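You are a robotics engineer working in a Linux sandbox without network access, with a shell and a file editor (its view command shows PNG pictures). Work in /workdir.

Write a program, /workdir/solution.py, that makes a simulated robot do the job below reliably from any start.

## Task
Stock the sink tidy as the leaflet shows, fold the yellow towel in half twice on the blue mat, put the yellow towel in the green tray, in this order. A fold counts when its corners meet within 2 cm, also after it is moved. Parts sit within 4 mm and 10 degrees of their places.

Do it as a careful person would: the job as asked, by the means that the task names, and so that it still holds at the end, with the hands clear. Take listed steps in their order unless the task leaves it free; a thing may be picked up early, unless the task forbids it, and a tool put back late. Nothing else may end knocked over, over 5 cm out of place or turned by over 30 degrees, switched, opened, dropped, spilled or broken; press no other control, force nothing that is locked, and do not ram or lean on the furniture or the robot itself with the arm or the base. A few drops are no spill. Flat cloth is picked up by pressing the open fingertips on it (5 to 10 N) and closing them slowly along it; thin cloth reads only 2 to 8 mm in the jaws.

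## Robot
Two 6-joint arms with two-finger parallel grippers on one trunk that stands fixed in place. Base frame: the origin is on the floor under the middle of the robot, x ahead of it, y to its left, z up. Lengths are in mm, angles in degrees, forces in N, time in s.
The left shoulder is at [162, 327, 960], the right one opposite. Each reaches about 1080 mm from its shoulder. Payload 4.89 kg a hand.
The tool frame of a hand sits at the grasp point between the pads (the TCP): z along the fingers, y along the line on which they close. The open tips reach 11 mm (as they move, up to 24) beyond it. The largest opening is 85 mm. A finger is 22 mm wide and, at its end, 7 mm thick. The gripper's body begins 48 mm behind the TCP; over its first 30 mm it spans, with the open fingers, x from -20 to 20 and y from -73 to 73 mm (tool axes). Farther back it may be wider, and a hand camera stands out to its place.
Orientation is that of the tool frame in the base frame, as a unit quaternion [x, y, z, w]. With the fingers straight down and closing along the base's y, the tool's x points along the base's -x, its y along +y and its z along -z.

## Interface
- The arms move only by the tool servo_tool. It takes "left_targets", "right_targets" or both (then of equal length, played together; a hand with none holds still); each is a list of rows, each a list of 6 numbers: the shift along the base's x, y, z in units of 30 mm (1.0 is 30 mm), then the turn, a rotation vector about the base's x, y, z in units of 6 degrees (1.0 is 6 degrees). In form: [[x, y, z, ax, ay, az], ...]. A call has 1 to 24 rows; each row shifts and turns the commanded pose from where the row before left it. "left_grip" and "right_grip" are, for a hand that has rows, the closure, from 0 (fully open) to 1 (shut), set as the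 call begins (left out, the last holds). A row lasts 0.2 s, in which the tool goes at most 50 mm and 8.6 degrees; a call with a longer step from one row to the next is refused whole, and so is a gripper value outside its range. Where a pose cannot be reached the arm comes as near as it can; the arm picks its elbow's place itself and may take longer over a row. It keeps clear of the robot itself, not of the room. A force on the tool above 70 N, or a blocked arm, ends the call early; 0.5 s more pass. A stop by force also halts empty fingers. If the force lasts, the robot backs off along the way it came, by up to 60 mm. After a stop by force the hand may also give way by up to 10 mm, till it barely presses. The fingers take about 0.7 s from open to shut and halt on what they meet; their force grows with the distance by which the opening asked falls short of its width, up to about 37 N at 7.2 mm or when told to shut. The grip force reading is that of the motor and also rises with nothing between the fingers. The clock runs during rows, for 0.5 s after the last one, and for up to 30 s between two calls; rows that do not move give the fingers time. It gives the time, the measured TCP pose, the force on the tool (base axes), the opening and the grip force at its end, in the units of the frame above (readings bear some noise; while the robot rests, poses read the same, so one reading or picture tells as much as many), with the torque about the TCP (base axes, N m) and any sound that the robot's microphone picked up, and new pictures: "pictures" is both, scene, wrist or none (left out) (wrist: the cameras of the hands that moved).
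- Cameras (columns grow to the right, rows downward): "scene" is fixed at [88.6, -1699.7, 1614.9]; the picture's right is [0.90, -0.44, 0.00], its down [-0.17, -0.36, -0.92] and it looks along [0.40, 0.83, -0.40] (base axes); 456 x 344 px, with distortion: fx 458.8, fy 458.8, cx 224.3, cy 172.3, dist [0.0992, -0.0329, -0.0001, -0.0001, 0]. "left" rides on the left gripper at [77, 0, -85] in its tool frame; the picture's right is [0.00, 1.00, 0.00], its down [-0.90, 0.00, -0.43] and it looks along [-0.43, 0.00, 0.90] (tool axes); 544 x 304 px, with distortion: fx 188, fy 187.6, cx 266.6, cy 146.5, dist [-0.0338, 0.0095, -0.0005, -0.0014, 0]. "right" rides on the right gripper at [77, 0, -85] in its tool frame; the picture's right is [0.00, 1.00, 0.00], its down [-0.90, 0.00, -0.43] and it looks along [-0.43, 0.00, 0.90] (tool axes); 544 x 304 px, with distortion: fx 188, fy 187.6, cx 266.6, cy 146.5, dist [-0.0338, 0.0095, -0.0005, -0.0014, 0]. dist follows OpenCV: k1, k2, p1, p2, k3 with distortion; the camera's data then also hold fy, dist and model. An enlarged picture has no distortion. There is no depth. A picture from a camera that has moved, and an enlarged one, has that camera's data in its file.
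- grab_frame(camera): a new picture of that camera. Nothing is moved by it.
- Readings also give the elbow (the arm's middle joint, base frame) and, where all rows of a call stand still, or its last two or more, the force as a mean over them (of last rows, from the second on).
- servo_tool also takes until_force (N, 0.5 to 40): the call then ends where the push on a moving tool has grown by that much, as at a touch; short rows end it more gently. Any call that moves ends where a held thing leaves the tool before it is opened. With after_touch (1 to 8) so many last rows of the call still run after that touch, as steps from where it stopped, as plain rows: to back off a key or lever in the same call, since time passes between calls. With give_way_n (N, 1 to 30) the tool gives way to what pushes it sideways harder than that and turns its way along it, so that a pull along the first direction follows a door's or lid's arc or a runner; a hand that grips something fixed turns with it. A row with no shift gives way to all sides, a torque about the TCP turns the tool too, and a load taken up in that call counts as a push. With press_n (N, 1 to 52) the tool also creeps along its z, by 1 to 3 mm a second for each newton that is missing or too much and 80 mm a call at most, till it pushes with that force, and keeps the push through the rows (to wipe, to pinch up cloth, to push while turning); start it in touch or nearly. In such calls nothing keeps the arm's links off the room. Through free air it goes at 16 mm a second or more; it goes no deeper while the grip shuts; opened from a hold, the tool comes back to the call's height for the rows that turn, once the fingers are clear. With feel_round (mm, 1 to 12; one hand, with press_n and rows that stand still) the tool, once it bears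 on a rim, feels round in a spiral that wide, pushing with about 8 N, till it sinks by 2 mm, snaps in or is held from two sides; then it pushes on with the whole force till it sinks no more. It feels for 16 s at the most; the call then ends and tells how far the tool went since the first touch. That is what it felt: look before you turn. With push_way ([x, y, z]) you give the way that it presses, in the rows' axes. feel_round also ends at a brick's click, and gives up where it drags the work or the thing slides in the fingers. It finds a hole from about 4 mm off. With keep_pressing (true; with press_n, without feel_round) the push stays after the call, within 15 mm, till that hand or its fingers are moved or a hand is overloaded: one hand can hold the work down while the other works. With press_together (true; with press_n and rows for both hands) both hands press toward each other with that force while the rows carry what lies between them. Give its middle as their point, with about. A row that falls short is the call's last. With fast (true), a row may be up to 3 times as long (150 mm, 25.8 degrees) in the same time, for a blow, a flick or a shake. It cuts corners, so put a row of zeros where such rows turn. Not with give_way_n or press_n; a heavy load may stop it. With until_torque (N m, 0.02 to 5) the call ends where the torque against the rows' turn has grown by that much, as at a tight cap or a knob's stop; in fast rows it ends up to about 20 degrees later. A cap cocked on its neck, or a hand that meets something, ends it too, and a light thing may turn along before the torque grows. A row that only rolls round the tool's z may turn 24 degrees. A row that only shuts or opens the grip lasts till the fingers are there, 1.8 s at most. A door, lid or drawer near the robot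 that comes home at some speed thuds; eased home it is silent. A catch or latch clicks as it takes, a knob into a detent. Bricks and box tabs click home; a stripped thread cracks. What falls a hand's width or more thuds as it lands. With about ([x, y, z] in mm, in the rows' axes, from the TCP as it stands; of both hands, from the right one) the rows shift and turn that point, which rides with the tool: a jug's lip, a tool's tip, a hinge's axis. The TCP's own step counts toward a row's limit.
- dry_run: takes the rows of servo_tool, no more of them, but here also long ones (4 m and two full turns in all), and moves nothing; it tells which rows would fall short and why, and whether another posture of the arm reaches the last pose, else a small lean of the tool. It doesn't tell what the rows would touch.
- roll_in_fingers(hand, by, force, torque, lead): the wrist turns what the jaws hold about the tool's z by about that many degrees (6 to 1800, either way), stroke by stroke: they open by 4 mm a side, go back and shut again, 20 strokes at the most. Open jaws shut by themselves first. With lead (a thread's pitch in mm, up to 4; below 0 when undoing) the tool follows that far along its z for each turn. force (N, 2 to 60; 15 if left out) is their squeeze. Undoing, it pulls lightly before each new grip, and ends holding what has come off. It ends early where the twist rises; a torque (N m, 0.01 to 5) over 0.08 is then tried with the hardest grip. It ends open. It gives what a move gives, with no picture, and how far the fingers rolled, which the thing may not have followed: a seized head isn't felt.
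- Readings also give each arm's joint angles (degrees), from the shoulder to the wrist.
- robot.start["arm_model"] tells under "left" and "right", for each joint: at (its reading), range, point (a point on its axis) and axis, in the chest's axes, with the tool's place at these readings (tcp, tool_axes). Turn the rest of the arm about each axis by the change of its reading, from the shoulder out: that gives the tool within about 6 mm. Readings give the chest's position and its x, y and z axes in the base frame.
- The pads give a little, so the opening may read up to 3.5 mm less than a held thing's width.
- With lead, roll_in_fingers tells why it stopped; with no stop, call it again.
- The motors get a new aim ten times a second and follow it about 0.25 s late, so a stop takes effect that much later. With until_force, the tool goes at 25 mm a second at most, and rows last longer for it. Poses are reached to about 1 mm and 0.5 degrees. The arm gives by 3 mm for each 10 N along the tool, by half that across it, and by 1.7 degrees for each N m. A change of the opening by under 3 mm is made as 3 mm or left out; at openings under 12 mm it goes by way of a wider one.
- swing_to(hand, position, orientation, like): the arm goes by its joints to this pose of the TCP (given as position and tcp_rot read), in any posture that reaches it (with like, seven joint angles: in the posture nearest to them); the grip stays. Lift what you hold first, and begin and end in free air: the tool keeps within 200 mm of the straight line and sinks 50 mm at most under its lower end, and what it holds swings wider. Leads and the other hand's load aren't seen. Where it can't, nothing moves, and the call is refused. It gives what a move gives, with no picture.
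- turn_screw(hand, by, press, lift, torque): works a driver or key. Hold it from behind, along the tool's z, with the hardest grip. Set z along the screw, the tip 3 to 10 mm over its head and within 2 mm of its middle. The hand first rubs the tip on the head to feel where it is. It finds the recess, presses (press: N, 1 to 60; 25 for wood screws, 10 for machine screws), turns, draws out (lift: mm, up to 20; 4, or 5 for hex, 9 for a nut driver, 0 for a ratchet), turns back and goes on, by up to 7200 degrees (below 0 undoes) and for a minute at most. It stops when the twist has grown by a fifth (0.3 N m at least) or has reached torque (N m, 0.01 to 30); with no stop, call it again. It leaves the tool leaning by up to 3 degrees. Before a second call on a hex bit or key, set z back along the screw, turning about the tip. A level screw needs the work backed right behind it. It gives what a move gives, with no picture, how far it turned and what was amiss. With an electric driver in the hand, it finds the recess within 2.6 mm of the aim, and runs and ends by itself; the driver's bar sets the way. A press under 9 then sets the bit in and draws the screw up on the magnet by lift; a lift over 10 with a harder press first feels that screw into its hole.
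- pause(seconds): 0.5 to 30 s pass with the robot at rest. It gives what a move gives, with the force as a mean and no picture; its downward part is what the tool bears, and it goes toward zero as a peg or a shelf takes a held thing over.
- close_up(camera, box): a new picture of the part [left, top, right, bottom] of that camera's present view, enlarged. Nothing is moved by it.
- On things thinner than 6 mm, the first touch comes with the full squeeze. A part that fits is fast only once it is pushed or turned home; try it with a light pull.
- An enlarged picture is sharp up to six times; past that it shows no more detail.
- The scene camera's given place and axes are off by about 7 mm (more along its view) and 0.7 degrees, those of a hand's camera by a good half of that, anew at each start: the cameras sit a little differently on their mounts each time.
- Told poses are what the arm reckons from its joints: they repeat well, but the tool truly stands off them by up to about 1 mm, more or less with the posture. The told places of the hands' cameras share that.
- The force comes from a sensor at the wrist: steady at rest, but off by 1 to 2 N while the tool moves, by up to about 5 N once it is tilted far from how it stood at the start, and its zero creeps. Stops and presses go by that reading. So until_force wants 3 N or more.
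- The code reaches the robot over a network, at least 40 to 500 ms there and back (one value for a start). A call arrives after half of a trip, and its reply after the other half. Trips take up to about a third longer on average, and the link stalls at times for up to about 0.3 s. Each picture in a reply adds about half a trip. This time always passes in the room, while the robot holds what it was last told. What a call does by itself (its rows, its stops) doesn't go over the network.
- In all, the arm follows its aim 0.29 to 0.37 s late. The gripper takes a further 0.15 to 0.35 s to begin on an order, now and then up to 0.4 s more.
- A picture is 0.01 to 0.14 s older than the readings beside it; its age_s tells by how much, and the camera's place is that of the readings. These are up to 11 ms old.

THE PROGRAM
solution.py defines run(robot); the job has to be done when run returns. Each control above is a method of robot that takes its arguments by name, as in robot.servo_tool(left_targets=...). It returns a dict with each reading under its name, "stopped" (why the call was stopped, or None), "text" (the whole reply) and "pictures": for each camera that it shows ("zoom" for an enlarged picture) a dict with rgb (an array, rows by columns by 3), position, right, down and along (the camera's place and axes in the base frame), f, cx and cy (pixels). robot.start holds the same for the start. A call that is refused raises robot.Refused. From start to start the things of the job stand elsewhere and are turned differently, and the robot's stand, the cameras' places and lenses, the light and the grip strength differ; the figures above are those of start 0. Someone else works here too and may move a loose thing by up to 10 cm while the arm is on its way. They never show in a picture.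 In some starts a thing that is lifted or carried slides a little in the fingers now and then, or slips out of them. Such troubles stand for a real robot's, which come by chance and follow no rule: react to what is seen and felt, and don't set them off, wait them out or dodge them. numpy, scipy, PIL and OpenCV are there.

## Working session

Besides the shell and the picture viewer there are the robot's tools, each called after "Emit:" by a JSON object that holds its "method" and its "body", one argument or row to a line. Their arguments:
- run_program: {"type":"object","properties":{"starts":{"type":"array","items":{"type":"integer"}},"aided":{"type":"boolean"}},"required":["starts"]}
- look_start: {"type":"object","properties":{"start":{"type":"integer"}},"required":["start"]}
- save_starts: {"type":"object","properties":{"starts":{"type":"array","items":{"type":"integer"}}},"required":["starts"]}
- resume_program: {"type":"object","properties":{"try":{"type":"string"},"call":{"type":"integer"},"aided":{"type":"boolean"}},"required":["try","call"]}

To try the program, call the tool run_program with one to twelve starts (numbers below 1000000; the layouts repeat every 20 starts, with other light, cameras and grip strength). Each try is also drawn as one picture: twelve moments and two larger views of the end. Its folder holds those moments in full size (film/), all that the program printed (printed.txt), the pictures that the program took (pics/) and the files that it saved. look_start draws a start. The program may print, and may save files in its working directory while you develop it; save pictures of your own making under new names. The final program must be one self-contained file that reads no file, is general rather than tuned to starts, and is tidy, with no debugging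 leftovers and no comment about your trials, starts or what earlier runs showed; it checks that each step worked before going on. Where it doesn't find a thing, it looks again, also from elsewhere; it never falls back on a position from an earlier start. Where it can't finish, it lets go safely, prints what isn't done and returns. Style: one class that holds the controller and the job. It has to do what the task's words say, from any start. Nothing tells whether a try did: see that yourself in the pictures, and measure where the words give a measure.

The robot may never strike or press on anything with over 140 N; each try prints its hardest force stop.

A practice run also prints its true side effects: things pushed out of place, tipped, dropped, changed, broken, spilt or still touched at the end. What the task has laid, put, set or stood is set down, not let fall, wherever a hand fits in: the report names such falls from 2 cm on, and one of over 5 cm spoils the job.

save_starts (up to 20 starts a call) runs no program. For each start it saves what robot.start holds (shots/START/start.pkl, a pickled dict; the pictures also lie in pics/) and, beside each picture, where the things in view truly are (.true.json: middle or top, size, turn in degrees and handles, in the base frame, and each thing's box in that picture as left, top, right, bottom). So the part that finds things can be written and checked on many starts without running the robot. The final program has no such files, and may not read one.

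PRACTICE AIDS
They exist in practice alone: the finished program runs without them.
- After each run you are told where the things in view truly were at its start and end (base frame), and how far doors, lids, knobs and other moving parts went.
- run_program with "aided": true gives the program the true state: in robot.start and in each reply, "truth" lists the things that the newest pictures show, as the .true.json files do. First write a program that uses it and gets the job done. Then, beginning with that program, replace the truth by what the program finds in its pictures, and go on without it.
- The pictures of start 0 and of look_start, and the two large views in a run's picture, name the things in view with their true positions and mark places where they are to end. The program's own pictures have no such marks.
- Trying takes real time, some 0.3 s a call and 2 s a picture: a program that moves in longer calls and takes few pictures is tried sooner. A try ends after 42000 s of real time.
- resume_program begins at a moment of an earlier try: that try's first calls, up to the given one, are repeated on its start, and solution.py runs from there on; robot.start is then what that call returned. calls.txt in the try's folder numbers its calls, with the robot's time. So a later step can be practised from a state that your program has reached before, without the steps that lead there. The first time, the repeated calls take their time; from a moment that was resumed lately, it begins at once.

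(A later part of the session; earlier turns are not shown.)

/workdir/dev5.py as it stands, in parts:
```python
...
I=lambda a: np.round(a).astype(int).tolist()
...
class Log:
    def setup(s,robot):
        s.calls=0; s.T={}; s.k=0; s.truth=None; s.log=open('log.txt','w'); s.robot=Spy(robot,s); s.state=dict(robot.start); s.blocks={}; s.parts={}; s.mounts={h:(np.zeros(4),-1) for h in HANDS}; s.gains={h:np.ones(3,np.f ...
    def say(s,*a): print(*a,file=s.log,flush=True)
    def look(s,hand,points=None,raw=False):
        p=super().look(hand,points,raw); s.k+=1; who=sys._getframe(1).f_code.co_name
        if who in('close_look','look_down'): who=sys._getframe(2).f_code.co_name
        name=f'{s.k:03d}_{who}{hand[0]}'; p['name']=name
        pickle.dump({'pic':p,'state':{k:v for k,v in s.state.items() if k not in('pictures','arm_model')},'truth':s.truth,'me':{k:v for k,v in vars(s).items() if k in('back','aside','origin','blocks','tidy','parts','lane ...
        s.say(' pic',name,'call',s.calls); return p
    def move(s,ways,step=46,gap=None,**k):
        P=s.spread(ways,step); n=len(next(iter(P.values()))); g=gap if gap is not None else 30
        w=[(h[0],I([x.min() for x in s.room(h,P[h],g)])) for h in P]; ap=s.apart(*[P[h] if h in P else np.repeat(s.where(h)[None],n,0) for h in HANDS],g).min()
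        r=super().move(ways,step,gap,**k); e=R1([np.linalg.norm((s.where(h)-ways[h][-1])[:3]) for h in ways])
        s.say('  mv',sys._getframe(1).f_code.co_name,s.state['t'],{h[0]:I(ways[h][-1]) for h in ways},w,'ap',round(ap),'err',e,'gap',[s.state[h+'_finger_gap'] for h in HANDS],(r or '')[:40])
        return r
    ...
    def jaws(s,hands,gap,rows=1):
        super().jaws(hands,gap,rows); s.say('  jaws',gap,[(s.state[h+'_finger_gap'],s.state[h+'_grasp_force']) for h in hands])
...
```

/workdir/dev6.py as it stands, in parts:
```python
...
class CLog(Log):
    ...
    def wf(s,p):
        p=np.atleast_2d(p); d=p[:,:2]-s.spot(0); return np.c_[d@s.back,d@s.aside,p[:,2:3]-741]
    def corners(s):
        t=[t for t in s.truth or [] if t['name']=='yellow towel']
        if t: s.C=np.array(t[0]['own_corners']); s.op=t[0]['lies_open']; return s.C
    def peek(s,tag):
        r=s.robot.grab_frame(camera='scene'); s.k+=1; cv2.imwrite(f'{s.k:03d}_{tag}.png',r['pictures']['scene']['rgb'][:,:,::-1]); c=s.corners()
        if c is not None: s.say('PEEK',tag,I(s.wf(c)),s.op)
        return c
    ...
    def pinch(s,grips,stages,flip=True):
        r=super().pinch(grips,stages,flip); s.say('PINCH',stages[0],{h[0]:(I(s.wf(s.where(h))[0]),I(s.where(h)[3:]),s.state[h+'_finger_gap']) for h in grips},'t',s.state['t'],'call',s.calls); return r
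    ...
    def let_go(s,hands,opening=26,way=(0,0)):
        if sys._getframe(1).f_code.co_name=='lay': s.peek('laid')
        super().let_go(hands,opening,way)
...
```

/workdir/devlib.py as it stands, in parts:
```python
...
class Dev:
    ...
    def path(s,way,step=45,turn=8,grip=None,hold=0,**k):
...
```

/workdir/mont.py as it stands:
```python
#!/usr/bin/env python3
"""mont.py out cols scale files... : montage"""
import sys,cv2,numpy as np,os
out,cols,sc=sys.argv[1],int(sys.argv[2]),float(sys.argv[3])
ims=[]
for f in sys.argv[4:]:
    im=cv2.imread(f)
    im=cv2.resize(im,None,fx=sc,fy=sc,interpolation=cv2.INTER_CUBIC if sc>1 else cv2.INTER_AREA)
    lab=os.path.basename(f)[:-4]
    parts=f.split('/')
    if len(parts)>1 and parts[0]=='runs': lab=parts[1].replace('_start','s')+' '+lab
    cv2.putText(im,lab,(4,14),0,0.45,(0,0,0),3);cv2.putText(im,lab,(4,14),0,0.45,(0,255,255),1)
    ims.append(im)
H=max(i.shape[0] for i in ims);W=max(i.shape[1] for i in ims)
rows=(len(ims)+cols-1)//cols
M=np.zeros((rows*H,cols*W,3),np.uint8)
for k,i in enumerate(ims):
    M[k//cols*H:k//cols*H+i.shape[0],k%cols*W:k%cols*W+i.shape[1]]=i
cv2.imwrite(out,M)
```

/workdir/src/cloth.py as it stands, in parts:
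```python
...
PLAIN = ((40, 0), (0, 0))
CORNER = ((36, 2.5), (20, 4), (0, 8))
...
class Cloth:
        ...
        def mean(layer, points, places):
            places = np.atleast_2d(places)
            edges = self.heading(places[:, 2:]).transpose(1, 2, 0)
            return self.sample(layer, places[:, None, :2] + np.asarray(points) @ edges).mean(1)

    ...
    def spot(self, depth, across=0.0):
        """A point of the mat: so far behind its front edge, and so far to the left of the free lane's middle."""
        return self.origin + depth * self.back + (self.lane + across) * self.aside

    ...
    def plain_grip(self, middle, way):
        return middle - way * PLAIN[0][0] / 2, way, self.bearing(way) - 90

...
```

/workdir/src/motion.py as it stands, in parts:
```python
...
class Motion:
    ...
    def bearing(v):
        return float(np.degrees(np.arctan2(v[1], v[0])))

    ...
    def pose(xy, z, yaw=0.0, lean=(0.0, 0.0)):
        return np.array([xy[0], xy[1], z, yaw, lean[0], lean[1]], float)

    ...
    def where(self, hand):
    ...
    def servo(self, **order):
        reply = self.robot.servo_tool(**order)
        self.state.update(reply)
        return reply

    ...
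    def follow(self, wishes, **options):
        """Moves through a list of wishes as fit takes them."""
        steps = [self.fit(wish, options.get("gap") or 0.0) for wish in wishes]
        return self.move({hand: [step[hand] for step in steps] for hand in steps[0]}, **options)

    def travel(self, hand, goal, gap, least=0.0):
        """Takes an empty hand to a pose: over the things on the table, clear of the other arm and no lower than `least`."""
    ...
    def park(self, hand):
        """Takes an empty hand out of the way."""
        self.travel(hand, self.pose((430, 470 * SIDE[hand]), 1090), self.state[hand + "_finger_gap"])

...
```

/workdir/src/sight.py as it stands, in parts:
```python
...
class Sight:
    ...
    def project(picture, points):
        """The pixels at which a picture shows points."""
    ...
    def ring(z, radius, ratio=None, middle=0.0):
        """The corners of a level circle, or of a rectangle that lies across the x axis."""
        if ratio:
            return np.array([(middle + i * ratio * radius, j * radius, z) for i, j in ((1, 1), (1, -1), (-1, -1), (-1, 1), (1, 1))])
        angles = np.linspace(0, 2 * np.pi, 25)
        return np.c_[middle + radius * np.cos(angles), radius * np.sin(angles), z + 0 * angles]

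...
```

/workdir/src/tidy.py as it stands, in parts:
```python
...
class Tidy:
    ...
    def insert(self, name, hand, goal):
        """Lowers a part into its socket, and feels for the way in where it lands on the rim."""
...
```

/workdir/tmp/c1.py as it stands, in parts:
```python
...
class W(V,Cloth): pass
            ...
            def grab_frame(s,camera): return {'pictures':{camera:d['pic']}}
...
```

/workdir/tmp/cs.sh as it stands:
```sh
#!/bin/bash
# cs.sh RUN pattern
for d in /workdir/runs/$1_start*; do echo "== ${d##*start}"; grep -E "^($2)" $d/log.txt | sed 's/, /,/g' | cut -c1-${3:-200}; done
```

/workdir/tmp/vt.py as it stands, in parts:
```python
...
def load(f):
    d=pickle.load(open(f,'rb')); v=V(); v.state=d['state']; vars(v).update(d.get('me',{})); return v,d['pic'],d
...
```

View /workdir/tmp/m.png

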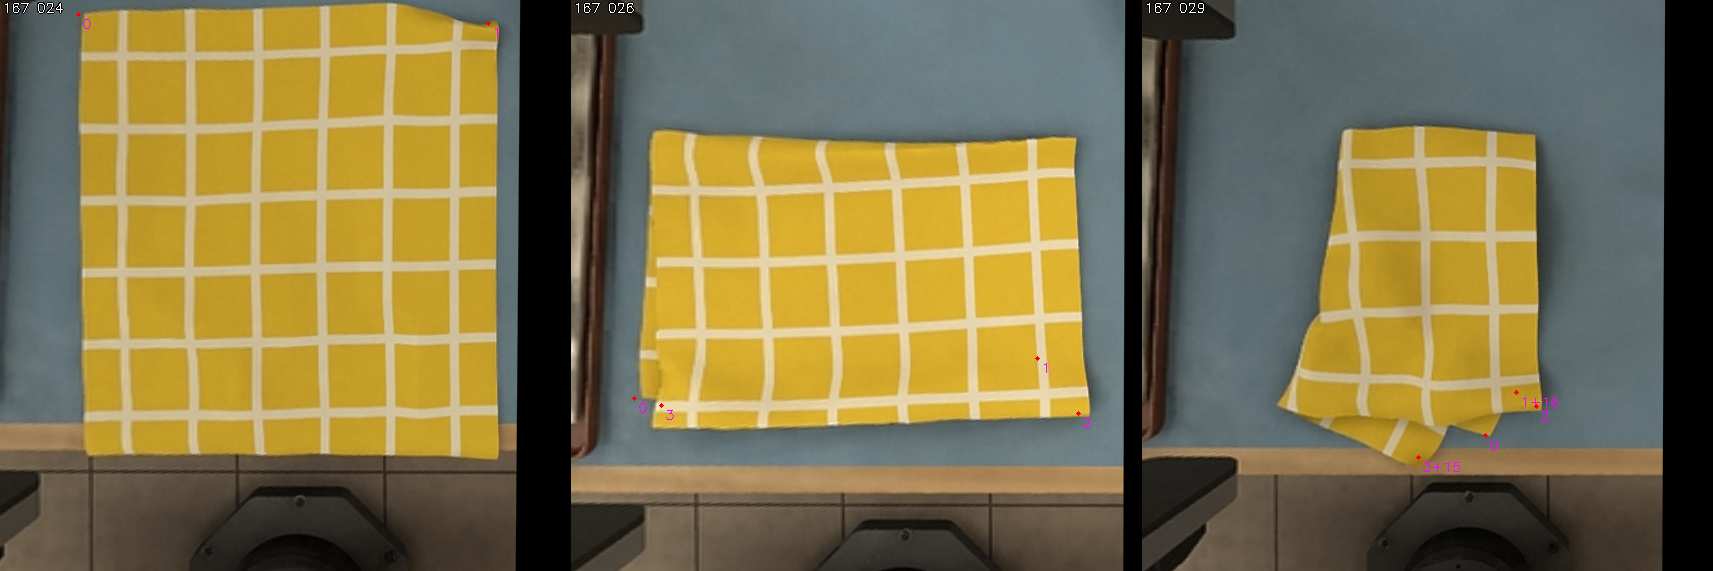

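```bash
cd /workdir
ls runs/030_start161/*.pkl | tail -4; grep -E "mount|LANE|survey back" runs/030_start161/log.txt | cut -c1-200
cat > dev7.py <<'E'
"""helpers for resumed cloth experiments"""
from dev6 import *
import glob,re,ast
class Res(CLog):
    def restore(s,robot,run,k=-1):
        s.setup(robot); D=pickle.load(open(sorted(glob.glob(f'/workdir/runs/{run}/[0-9]*.pkl'))[k],'rb')); vars(s).update(D['me'])
        for h,m in re.findall(r'mount (\w+) (\[.*?\])',open(f'/workdir/runs/{run}/log.txt').read()): s.mounts[h]=(np.array(ast.literal_eval(m)),0.5)
    def zoom(s,tag,p,half=120,cam='scene'):
        if cam=='scene':
            if not hasattr(s,'scene'): s.scene=s.robot.grab_frame(camera='scene')['pictures']['scene']
            u=s.project(s.scene,np.array(p,float)); r=half*s.scene['f']/np.linalg.norm(np.array(p)-s.scene['position'])
            z=s.robot.close_up(camera='scene',box=[int(u[0]-r),int(u[1]-r*.75),int(u[0]+r),int(u[1]+r*.75)])['pictures']['zoom']
        else: z=Sight.look(s,cam,s.ring(p[2],half)+[*p[:2],0])
        s.k+=1; cv2.imwrite(f'{s.k:03d}_{tag}.png',z['rgb'][:,:,::-1]); c=s.corners()
        if c is not None: s.say('ZOOM',tag,I(s.wf(c)),s.op,'t',s.state['t'],'call',s.calls); print(tag,I(s.wf(c)),s.state['t'],s.calls)
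        return c
    def wait(s,t): s.state.update(s.robot.pause(seconds=t))
E
cat > solution.py <<'E'
import sys; sys.path.insert(0,'/workdir')
from dev7 import *
class Job(Res,Motion,Sight,Tidy,Cloth):
    def go(s):
        c=s.peek('flat'); c=s.zoom('flat',c[:2].mean(0),220)
        n,e=s.back,s.aside
        s.pinch({'right':(c[0,:2]-12*e+4*n,-n,s.bearing(-n)+90)},CORNER)
        s.move({'right':[s.where('right')+[0,0,6,0,0,0]]}); s.wait(4)
        s.let_go(['right'],way=n)
        c=s.zoom('released',c[:2].mean(0),220)
        m=[c[0,:2]-196*n-11*e,c[1,:2]-196*n+11*e]
        s.park('right')
        s.pinch({h:s.plain_grip(p,n) for h,p in zip(HANDS,m)},PLAIN)
        now={h:s.where(h) for h in HANDS}
        s.move({h:[q+[0,0,70,0,0,0]] for h,q in now.items()},step=18)
        s.follow([{h:(q+[0,0,250,0,0,0],None) for h,q in now.items()}],step=28,rest=3)
        p=np.r_[s.spot(95),TABLE+110]
        s.zoom('hang0',p,220); s.wait(20); s.zoom('hang20',p,220)
def run(robot):
    j=Job(); j.restore(robot,'030_start161')
    try: j.go()
    except Exception: j.say(traceback.format_exc()); print(traceback.format_exc()[-300:])
E
```

```text
runs/030_start161/010_look_downl.pkl
runs/030_start161/011_look_downl.pkl
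runs/030_start161/014_look_downr.pkl
runs/030_start161/016_look_downr.pkl
   mount left [4.9, 1.2, -2.8, 0.2] 0.55 0.55
   mount right [-1.3, -6.2, 3.1, 0.1] 0.58 0.58
survey back [ 1. -0.] origin [620, -166] {'green tray': ([805, -459], 15, [276, 211]), 'brown tray': ([860, 162], 180, [336, 188])} 
LANE [760, -111]
   mount right [-1.3, -6.2, 3.1, 0.1] 0.58 0.58
```

Emit:
{"method": "resume_program", "body": {
  "try": "030_start161",
  "call": 47,
  "aided": true
}}

```text
start 161: the program ran to its end; ended at 85 s after 1 calls; force stops 0; side effects: none; picture: runs/031_start161/film.png
truly, at the start (base frame, mm): white sink tidy middle [856.0, 110.0, 762.0], turned -91.0 degrees; small dish soap bottle middle [984.0, 200.0, 808.0], turned -91.0 degrees; wooden palm brush middle [906.0, 201.0, 775.0], turned 89.0 degrees; black sink stopper middle [832.0, 202.0, 760.0], turned 89.0 degrees; blue scouring block middle [770.0, 204.0, 765.0], turned -91.0 degrees; pink soap bar middle [715.0, 205.0, 764.0], turned -91.0 degrees; yellow towel middle [837.0, -177.0, 760.0], its own corners [[784.0, -105.0, 743.0], [948.0, -94.0, 742.0], [913.0, -183.0, 767.0], [742.0, -261.0, 741.0]], 25% lying open; linen tray top [806.0, -458.0, 744.0], turned -75.0 degrees; green tray middle [806.0, -458.0, 754.0], turned -75.0 degrees; small brown tray middle [856.0, 160.0, 746.0], turned -91.0 degrees
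truly, at the end (base frame, mm): white sink tidy middle [856.0, 110.0, 762.0], turned -91.0 degrees; small dish soap bottle middle [984.0, 200.0, 808.0], turned -91.0 degrees; wooden palm brush middle [906.0, 201.0, 775.0], turned 89.0 degrees; black sink stopper middle [832.0, 202.0, 760.0], turned 89.0 degrees; blue scouring block middle [770.0, 204.0, 765.0], turned -91.0 degrees; pink soap bar middle [715.0, 205.0, 764.0], turned -91.0 degrees; yellow towel middle [716.0, -110.0, 729.0], its own corners [[907.0, 42.0, 741.0], [911.0, -251.0, 741.0], [590.0, -258.0, 645.0], [604.0, 5.0, 672.0]], 77% lying open; blue mat top [860.0, -165.0, 740.0], turned -90.0 degrees; linen tray top [806.0, -458.0, 744.0], turned -75.0 degrees; small brown tray middle [856.0, 160.0, 746.0], turned -91.0 degrees
truly, parts that move: brown pizza box left lid wing turns from 90 (shut) to 0 (open) degrees: 0 at the start, 0 to 0 on the way, 0 at the end; brown pizza box lid turns from 90 (shut) to 0 (open) degrees: 0 at the start, 0 to 0 on the way, 0 at the end; brown pizza box right lid wing turns from 90 (shut) to 0 (open) degrees: 0 at the start, 0 to 0 on the way, 0 at the end
                            ~~~~~~^^^
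  File "/workdir/src/cloth.py", line 105, in spot
    return self.origin + depth * self.back + (self.lane + across) * self.aside
                                              ^^^^^^^^^
AttributeError: 'Job' object has no attribute 'lane'. Did you mean: 'leave'?
```

```bash
cd /workdir; python3 - <<'E'
import re
t=open('dev7.py').read()
t=t.replace("    def zoom(","        if not hasattr(s,'lane'): s.lane=(np.array(ast.literal_eval(re.findall(r'LANE (.*)',open(f'/workdir/runs/{run}/log.txt').read())[0]))-s.origin)@s.aside\n    def zoom(")
open('dev7.py','w').write(t)
E
```

```text
(no output)
```

Emit:
{"method": "resume_program", "body": {
  "try": "030_start161",
  "call": 47,
  "aided": true
}}

```text
start 161: the program ran to its end; ended at 151 s after 26 calls; force stops 0; side effects: kit towel is still touched; picture: runs/032_start161/film.png
truly, at the start (base frame, mm): white sink tidy middle [856.0, 110.0, 762.0], turned -91.0 degrees; small dish soap bottle middle [984.0, 200.0, 808.0], turned -91.0 degrees; wooden palm brush middle [906.0, 201.0, 775.0], turned 89.0 degrees; black sink stopper middle [832.0, 202.0, 760.0], turned 89.0 degrees; blue scouring block middle [770.0, 204.0, 765.0], turned -91.0 degrees; pink soap bar middle [715.0, 205.0, 764.0], turned -91.0 degrees; yellow towel middle [837.0, -177.0, 760.0], its own corners [[784.0, -105.0, 743.0], [948.0, -94.0, 742.0], [913.0, -183.0, 767.0], [742.0, -261.0, 741.0]], 25% lying open; linen tray top [806.0, -458.0, 744.0], turned -75.0 degrees; green tray middle [806.0, -458.0, 754.0], turned -75.0 degrees; small brown tray middle [856.0, 160.0, 746.0], turned -91.0 degrees
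truly, at the end (base frame, mm): white sink tidy middle [856.0, 110.0, 762.0], turned -91.0 degrees; small dish soap bottle middle [984.0, 200.0, 808.0], turned -91.0 degrees; wooden palm brush middle [906.0, 201.0, 775.0], turned 89.0 degrees; black sink stopper middle [832.0, 202.0, 760.0], turned 89.0 degrees; blue scouring block middle [770.0, 204.0, 765.0], turned -91.0 degrees; pink soap bar middle [715.0, 205.0, 764.0], turned -91.0 degrees; yellow towel middle [697.0, 2.0, 834.0], its own corners [[680.0, 59.0, 818.0], [821.0, -81.0, 741.0], [586.0, 18.0, 686.0], [749.0, 26.0, 830.0]], 30% lying open; blue mat top [860.0, -165.0, 740.0], turned -90.0 degrees; linen tray top [806.0, -458.0, 744.0], turned -75.0 degrees; small brown tray middle [856.0, 160.0, 746.0], turned -91.0 degrees; green tray middle [806.0, -458.0, 754.0], turned -75.0 degrees
truly, parts that move: brown pizza box left lid wing turns from 90 (shut) to 0 (open) degrees: 0 at the start, 0 to 0 on the way, 0 at the end; brown pizza box lid turns from 90 (shut) to 0 (open) degrees: 0 at the start, 0 to 0 on the way, 0 at the end; brown pizza box lid flap turns from 90 (shut) to 0 (open) degrees: 0 at the start, 0 to 0 on the way, 0 at the end; brown pizza box right lid wing turns from 90 (shut) to 0 (open) degrees: 0 at the start, 0 to 0 on the way, 0 at the end
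flat [[287, 153, 0], [291, -140, 0], [-30, -147, -96], [-16, 116, -69]] 84.9 3
released [[289, 157, 0], [291, -137, 0], [-30, -143, -96], [-17, 118, -70]] 104.4 14
hang0 [[59, 170, 77], [201, 30, 0], [-34, 129, -55], [128, 137, 89]] 129.9 24
hang20 [[60, 170, 77], [201, 30, 0], [-34, 129, -55], [129, 137, 89]] 150.6 26
```

```bash
cd /workdir; ls runs/032_start161; grep -E "^(PINCH|ZOOM)" runs/032_start161/log.txt
```

```text
001_flat.png
002_flat.png
003_released.png
004_hang0.png
005_hang20.png
calls.txt
film
film.png
log.txt
pics
printed.txt
solution.py
ZOOM flat [[287, 153, 0], [291, -140, 0], [-30, -147, -96], [-16, 116, -69]] 0.77 t 84.9 call 3
PINCH (36, 2.5) {'r': ([265, 153, 6], [-92, -7, 32], 3.0)} t 95.4 call 9
ZOOM released [[289, 157, 0], [291, -137, 0], [-30, -143, -96], [-17, 118, -70]] 0.76 t 104.4 call 14
PINCH (40, 0) {'l': ([93, 151, 3], [90, 0, 8], 2.2), 'r': ([95, -125, 1], [-90, 0, 0], 0.4)} t 126.0 call 21
ZOOM hang0 [[59, 170, 77], [201, 30, 0], [-34, 129, -55], [128, 137, 89]] 0.31 t 129.9 call 24
ZOOM hang20 [[60, 170, 77], [201, 30, 0], [-34, 129, -55], [129, 137, 89]] 0.3 t 150.6 call 26
```

```bash
cd /workdir; grep -E "press" runs/032_start161/log.txt; grep -E "press" runs/030_start161/log.txt | tail -12; python3 mont.py tmp/m.png 3 0.75 runs/032_start161/00{2,3,4}_*.png
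```

```text
   press 90.3 [(5.5, 36.6, 0.7, 5.7)]
   press 91.8 [(6.7, 20.4, 1.8, 5.5)]
   press 94.1 [(6.5, 3.0, 5.2, 5.3)]
   press 118.8 [(1.4, 40.0, 0.7, 7.6), (-0.3, 40.0, 0.8, 7.7)]
   press 124.7 [(3.2, 3.0, 4.2, 6.1), (1.5, 1.1, 1.9, 5.9)]
   press 25.4 [(1.8, 36.3, 0.5, 7.2)]
   press 26.9 [(3.2, 18.1, 0.5, 6.2)]
   press 28.5 [(3.0, 2.2, 9.8, 5.1)]
   press 49.4 [(-0.1, 36.3, 1.0, 7.3)]
   press 50.8 [(1.6, 18.5, 1.1, 6.0)]
   press 52.6 [(1.6, 3.0, 9.4, 7.7)]
   press 93.9 [(0.9, 40.0, 0.7, 5.8), (0.0, 40.3, 1.0, 7.3)]
   press 99.7 [(2.4, 1.9, 24.4, 5.9), (1.6, 3.0, 3.0, 5.9)]
   press 130.6 [(4.7, 35.9, 0.5, 6.0)]
   press 131.9 [(4.3, 21.5, 0.9, 4.6)]
   press 133.6 [(3.2, 0.0, 20.2, 2.5)]
```

View /workdir/tmp/m.png

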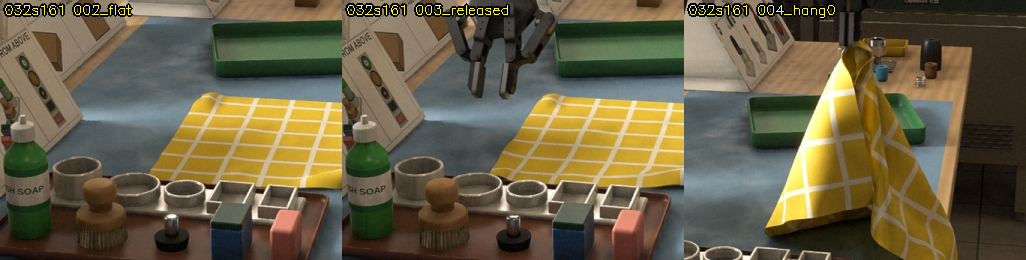

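```bash
cd /workdir; cat > solution.py <<'E'
import sys; sys.path.insert(0,'/workdir')
from dev7 import *
class Job(Res,Motion,Sight,Tidy,Cloth):
    def side(s,tag,i):
        c=s.corners(); return s.zoom(tag,c[i]-np.r_[s.back*15,0],60,'right')
    def go(s):
        c=s.peek('flat'); n,e=s.back,s.aside
        for T in (15,40):
            c=s.corners()
            s.pinch({'right':(c[0,:2]-12*e+4*n,-n,s.bearing(-n)+90)},CORNER)
            s.move({'right':[s.where('right')+[0,0,6,0,0,0]]})
            s.wait(T/2); s.wait(T/2)
            s.let_go(['right'],way=n); s.jaws(['right'],85)
            s.side(f'c0held{T}',0)
        c=s.corners()
        q=s.fit({'right':(s.pose(c[1,:2]-15*n+12*e,TABLE+90,-90),None)})['right']; s.travel('right',q,85); s.side('c1before',1)
        for T in (1,25):
            q=s.pose(c[1,:2]-21*n+12*e,TABLE+2,-90); s.travel('right',q+[0,0,40,0,0,0],0); s.move({'right':[q]},step=8)
            s.servo(press_n=8,right_targets=STILL*5); s.wait(T)
            s.move({'right':[q+[5,0,88,0,0,0]]},step=22); s.jaws(['right'],85); s.side(f'c1pressed{T}',1)
def run(robot):
    j=Job(); j.restore(robot,'030_start161')
    try: j.go()
    except Exception: j.say(traceback.format_exc()); print(traceback.format_exc()[-300:])
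E
```

```text
(no output)
```

Emit:
{"method": "resume_program", "body": {
  "try": "030_start161",
  "call": 47,
  "aided": true
}}

```text
start 161: the program ran to its end; ended at 117 s after 13 calls; force stops 0; side effects: none; picture: runs/033_start161/film.png
truly, at the start (base frame, mm): white sink tidy middle [856.0, 110.0, 762.0], turned -91.0 degrees; small dish soap bottle middle [984.0, 200.0, 808.0], turned -91.0 degrees; wooden palm brush middle [906.0, 201.0, 775.0], turned 89.0 degrees; black sink stopper middle [832.0, 202.0, 760.0], turned 89.0 degrees; blue scouring block middle [770.0, 204.0, 765.0], turned -91.0 degrees; pink soap bar middle [715.0, 205.0, 764.0], turned -91.0 degrees; yellow towel middle [837.0, -177.0, 760.0], its own corners [[784.0, -105.0, 743.0], [948.0, -94.0, 742.0], [913.0, -183.0, 767.0], [742.0, -261.0, 741.0]], 25% lying open; linen tray top [806.0, -458.0, 744.0], turned -75.0 degrees; green tray middle [806.0, -458.0, 754.0], turned -75.0 degrees; small brown tray middle [856.0, 160.0, 746.0], turned -91.0 degrees
truly, at the end (base frame, mm): white sink tidy middle [856.0, 110.0, 762.0], turned -91.0 degrees; small dish soap bottle middle [984.0, 200.0, 808.0], turned -91.0 degrees; wooden palm brush middle [906.0, 201.0, 775.0], turned 89.0 degrees; black sink stopper middle [832.0, 202.0, 760.0], turned 89.0 degrees; blue scouring block middle [770.0, 204.0, 765.0], turned -91.0 degrees; pink soap bar middle [715.0, 205.0, 764.0], turned -91.0 degrees; yellow towel middle [717.0, -106.0, 729.0], its own corners [[908.0, 47.0, 741.0], [911.0, -247.0, 741.0], [590.0, -255.0, 646.0], [603.0, 7.0, 671.0]], 76% lying open; blue mat top [860.0, -165.0, 740.0], turned -90.0 degrees; linen tray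 top [806.0, -458.0, 744.0], turned -75.0 degrees; small brown tray middle [856.0, 160.0, 746.0], turned -91.0 degrees; sink tidy leaflet middle [1144.0, 77.0, 873.0], turned -91.0 degrees; brown pizza box left lid wing middle [958.0, 99.0, 471.0], turned to 0.0 degrees (shut 90.0, open 0.0); brown pizza box lid middle [1070.0, 96.0, 471.0], turned to 0.0 degrees (shut 90.0, open 0.0)
truly, parts that move: brown pizza box left lid wing turns from 90 (shut) to 0 (open) degrees: 0 at the start, 0 to 0 on the way, 0 at the end; brown pizza box lid turns from 90 (shut) to 0 (open) degrees: 0 at the start, 0 to 0 on the way, 0 at the end; brown pizza box lid flap turns from 90 (shut) to 0 (open) degrees: 0 at the start, 0 to 0 on the way, 0 at the end; brown pizza box right lid wing turns from 90 (shut) to 0 (open) degrees: 0 at the start, 0 to 0 on the way, 0 at the end
py", line 14, in zoom
    else: z=Sight.look(s,cam,s.ring(p[2],half)+[*p[:2],0])
            ~~~~~~~~~~^^^^^^^^^^^^^^^^^^^^^^^^^^^^^^^^^^^^
  File "/workdir/src/sight.py", line 125, in look
    lens = self.robot.start["pictures"][hand]
           ~~~~~~~~~~~~~~~~~~~~~~~~~~~~^^^^^^
KeyError: 'right'
```

```bash
cd /workdir; python3 mont.py tmp/m.png 3 0.75 runs/033_start161/00[2-9]_*.png
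```

```text
[ WARN:0@0.012] global loadsave.cpp:275 findDecoder imread_('runs/033_start161/00[2-9]_*.png'): can't open/read file: check file path/integrity
Traceback (most recent call last):
  File "/workdir/mont.py", line 8, in <module>
    im=cv2.resize(im,None,fx=sc,fy=sc,interpolation=cv2.INTER_CUBIC if sc>1 else cv2.INTER_AREA)
cv2.error: OpenCV(4.12.0) /io/opencv/modules/imgproc/src/resize.cpp:4208: error: (-215:Assertion failed) !ssize.empty() in function 'resize'
```

View /workdir/tmp/m.png

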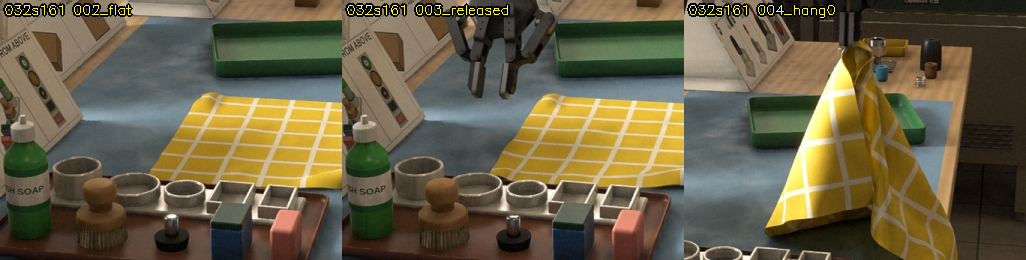

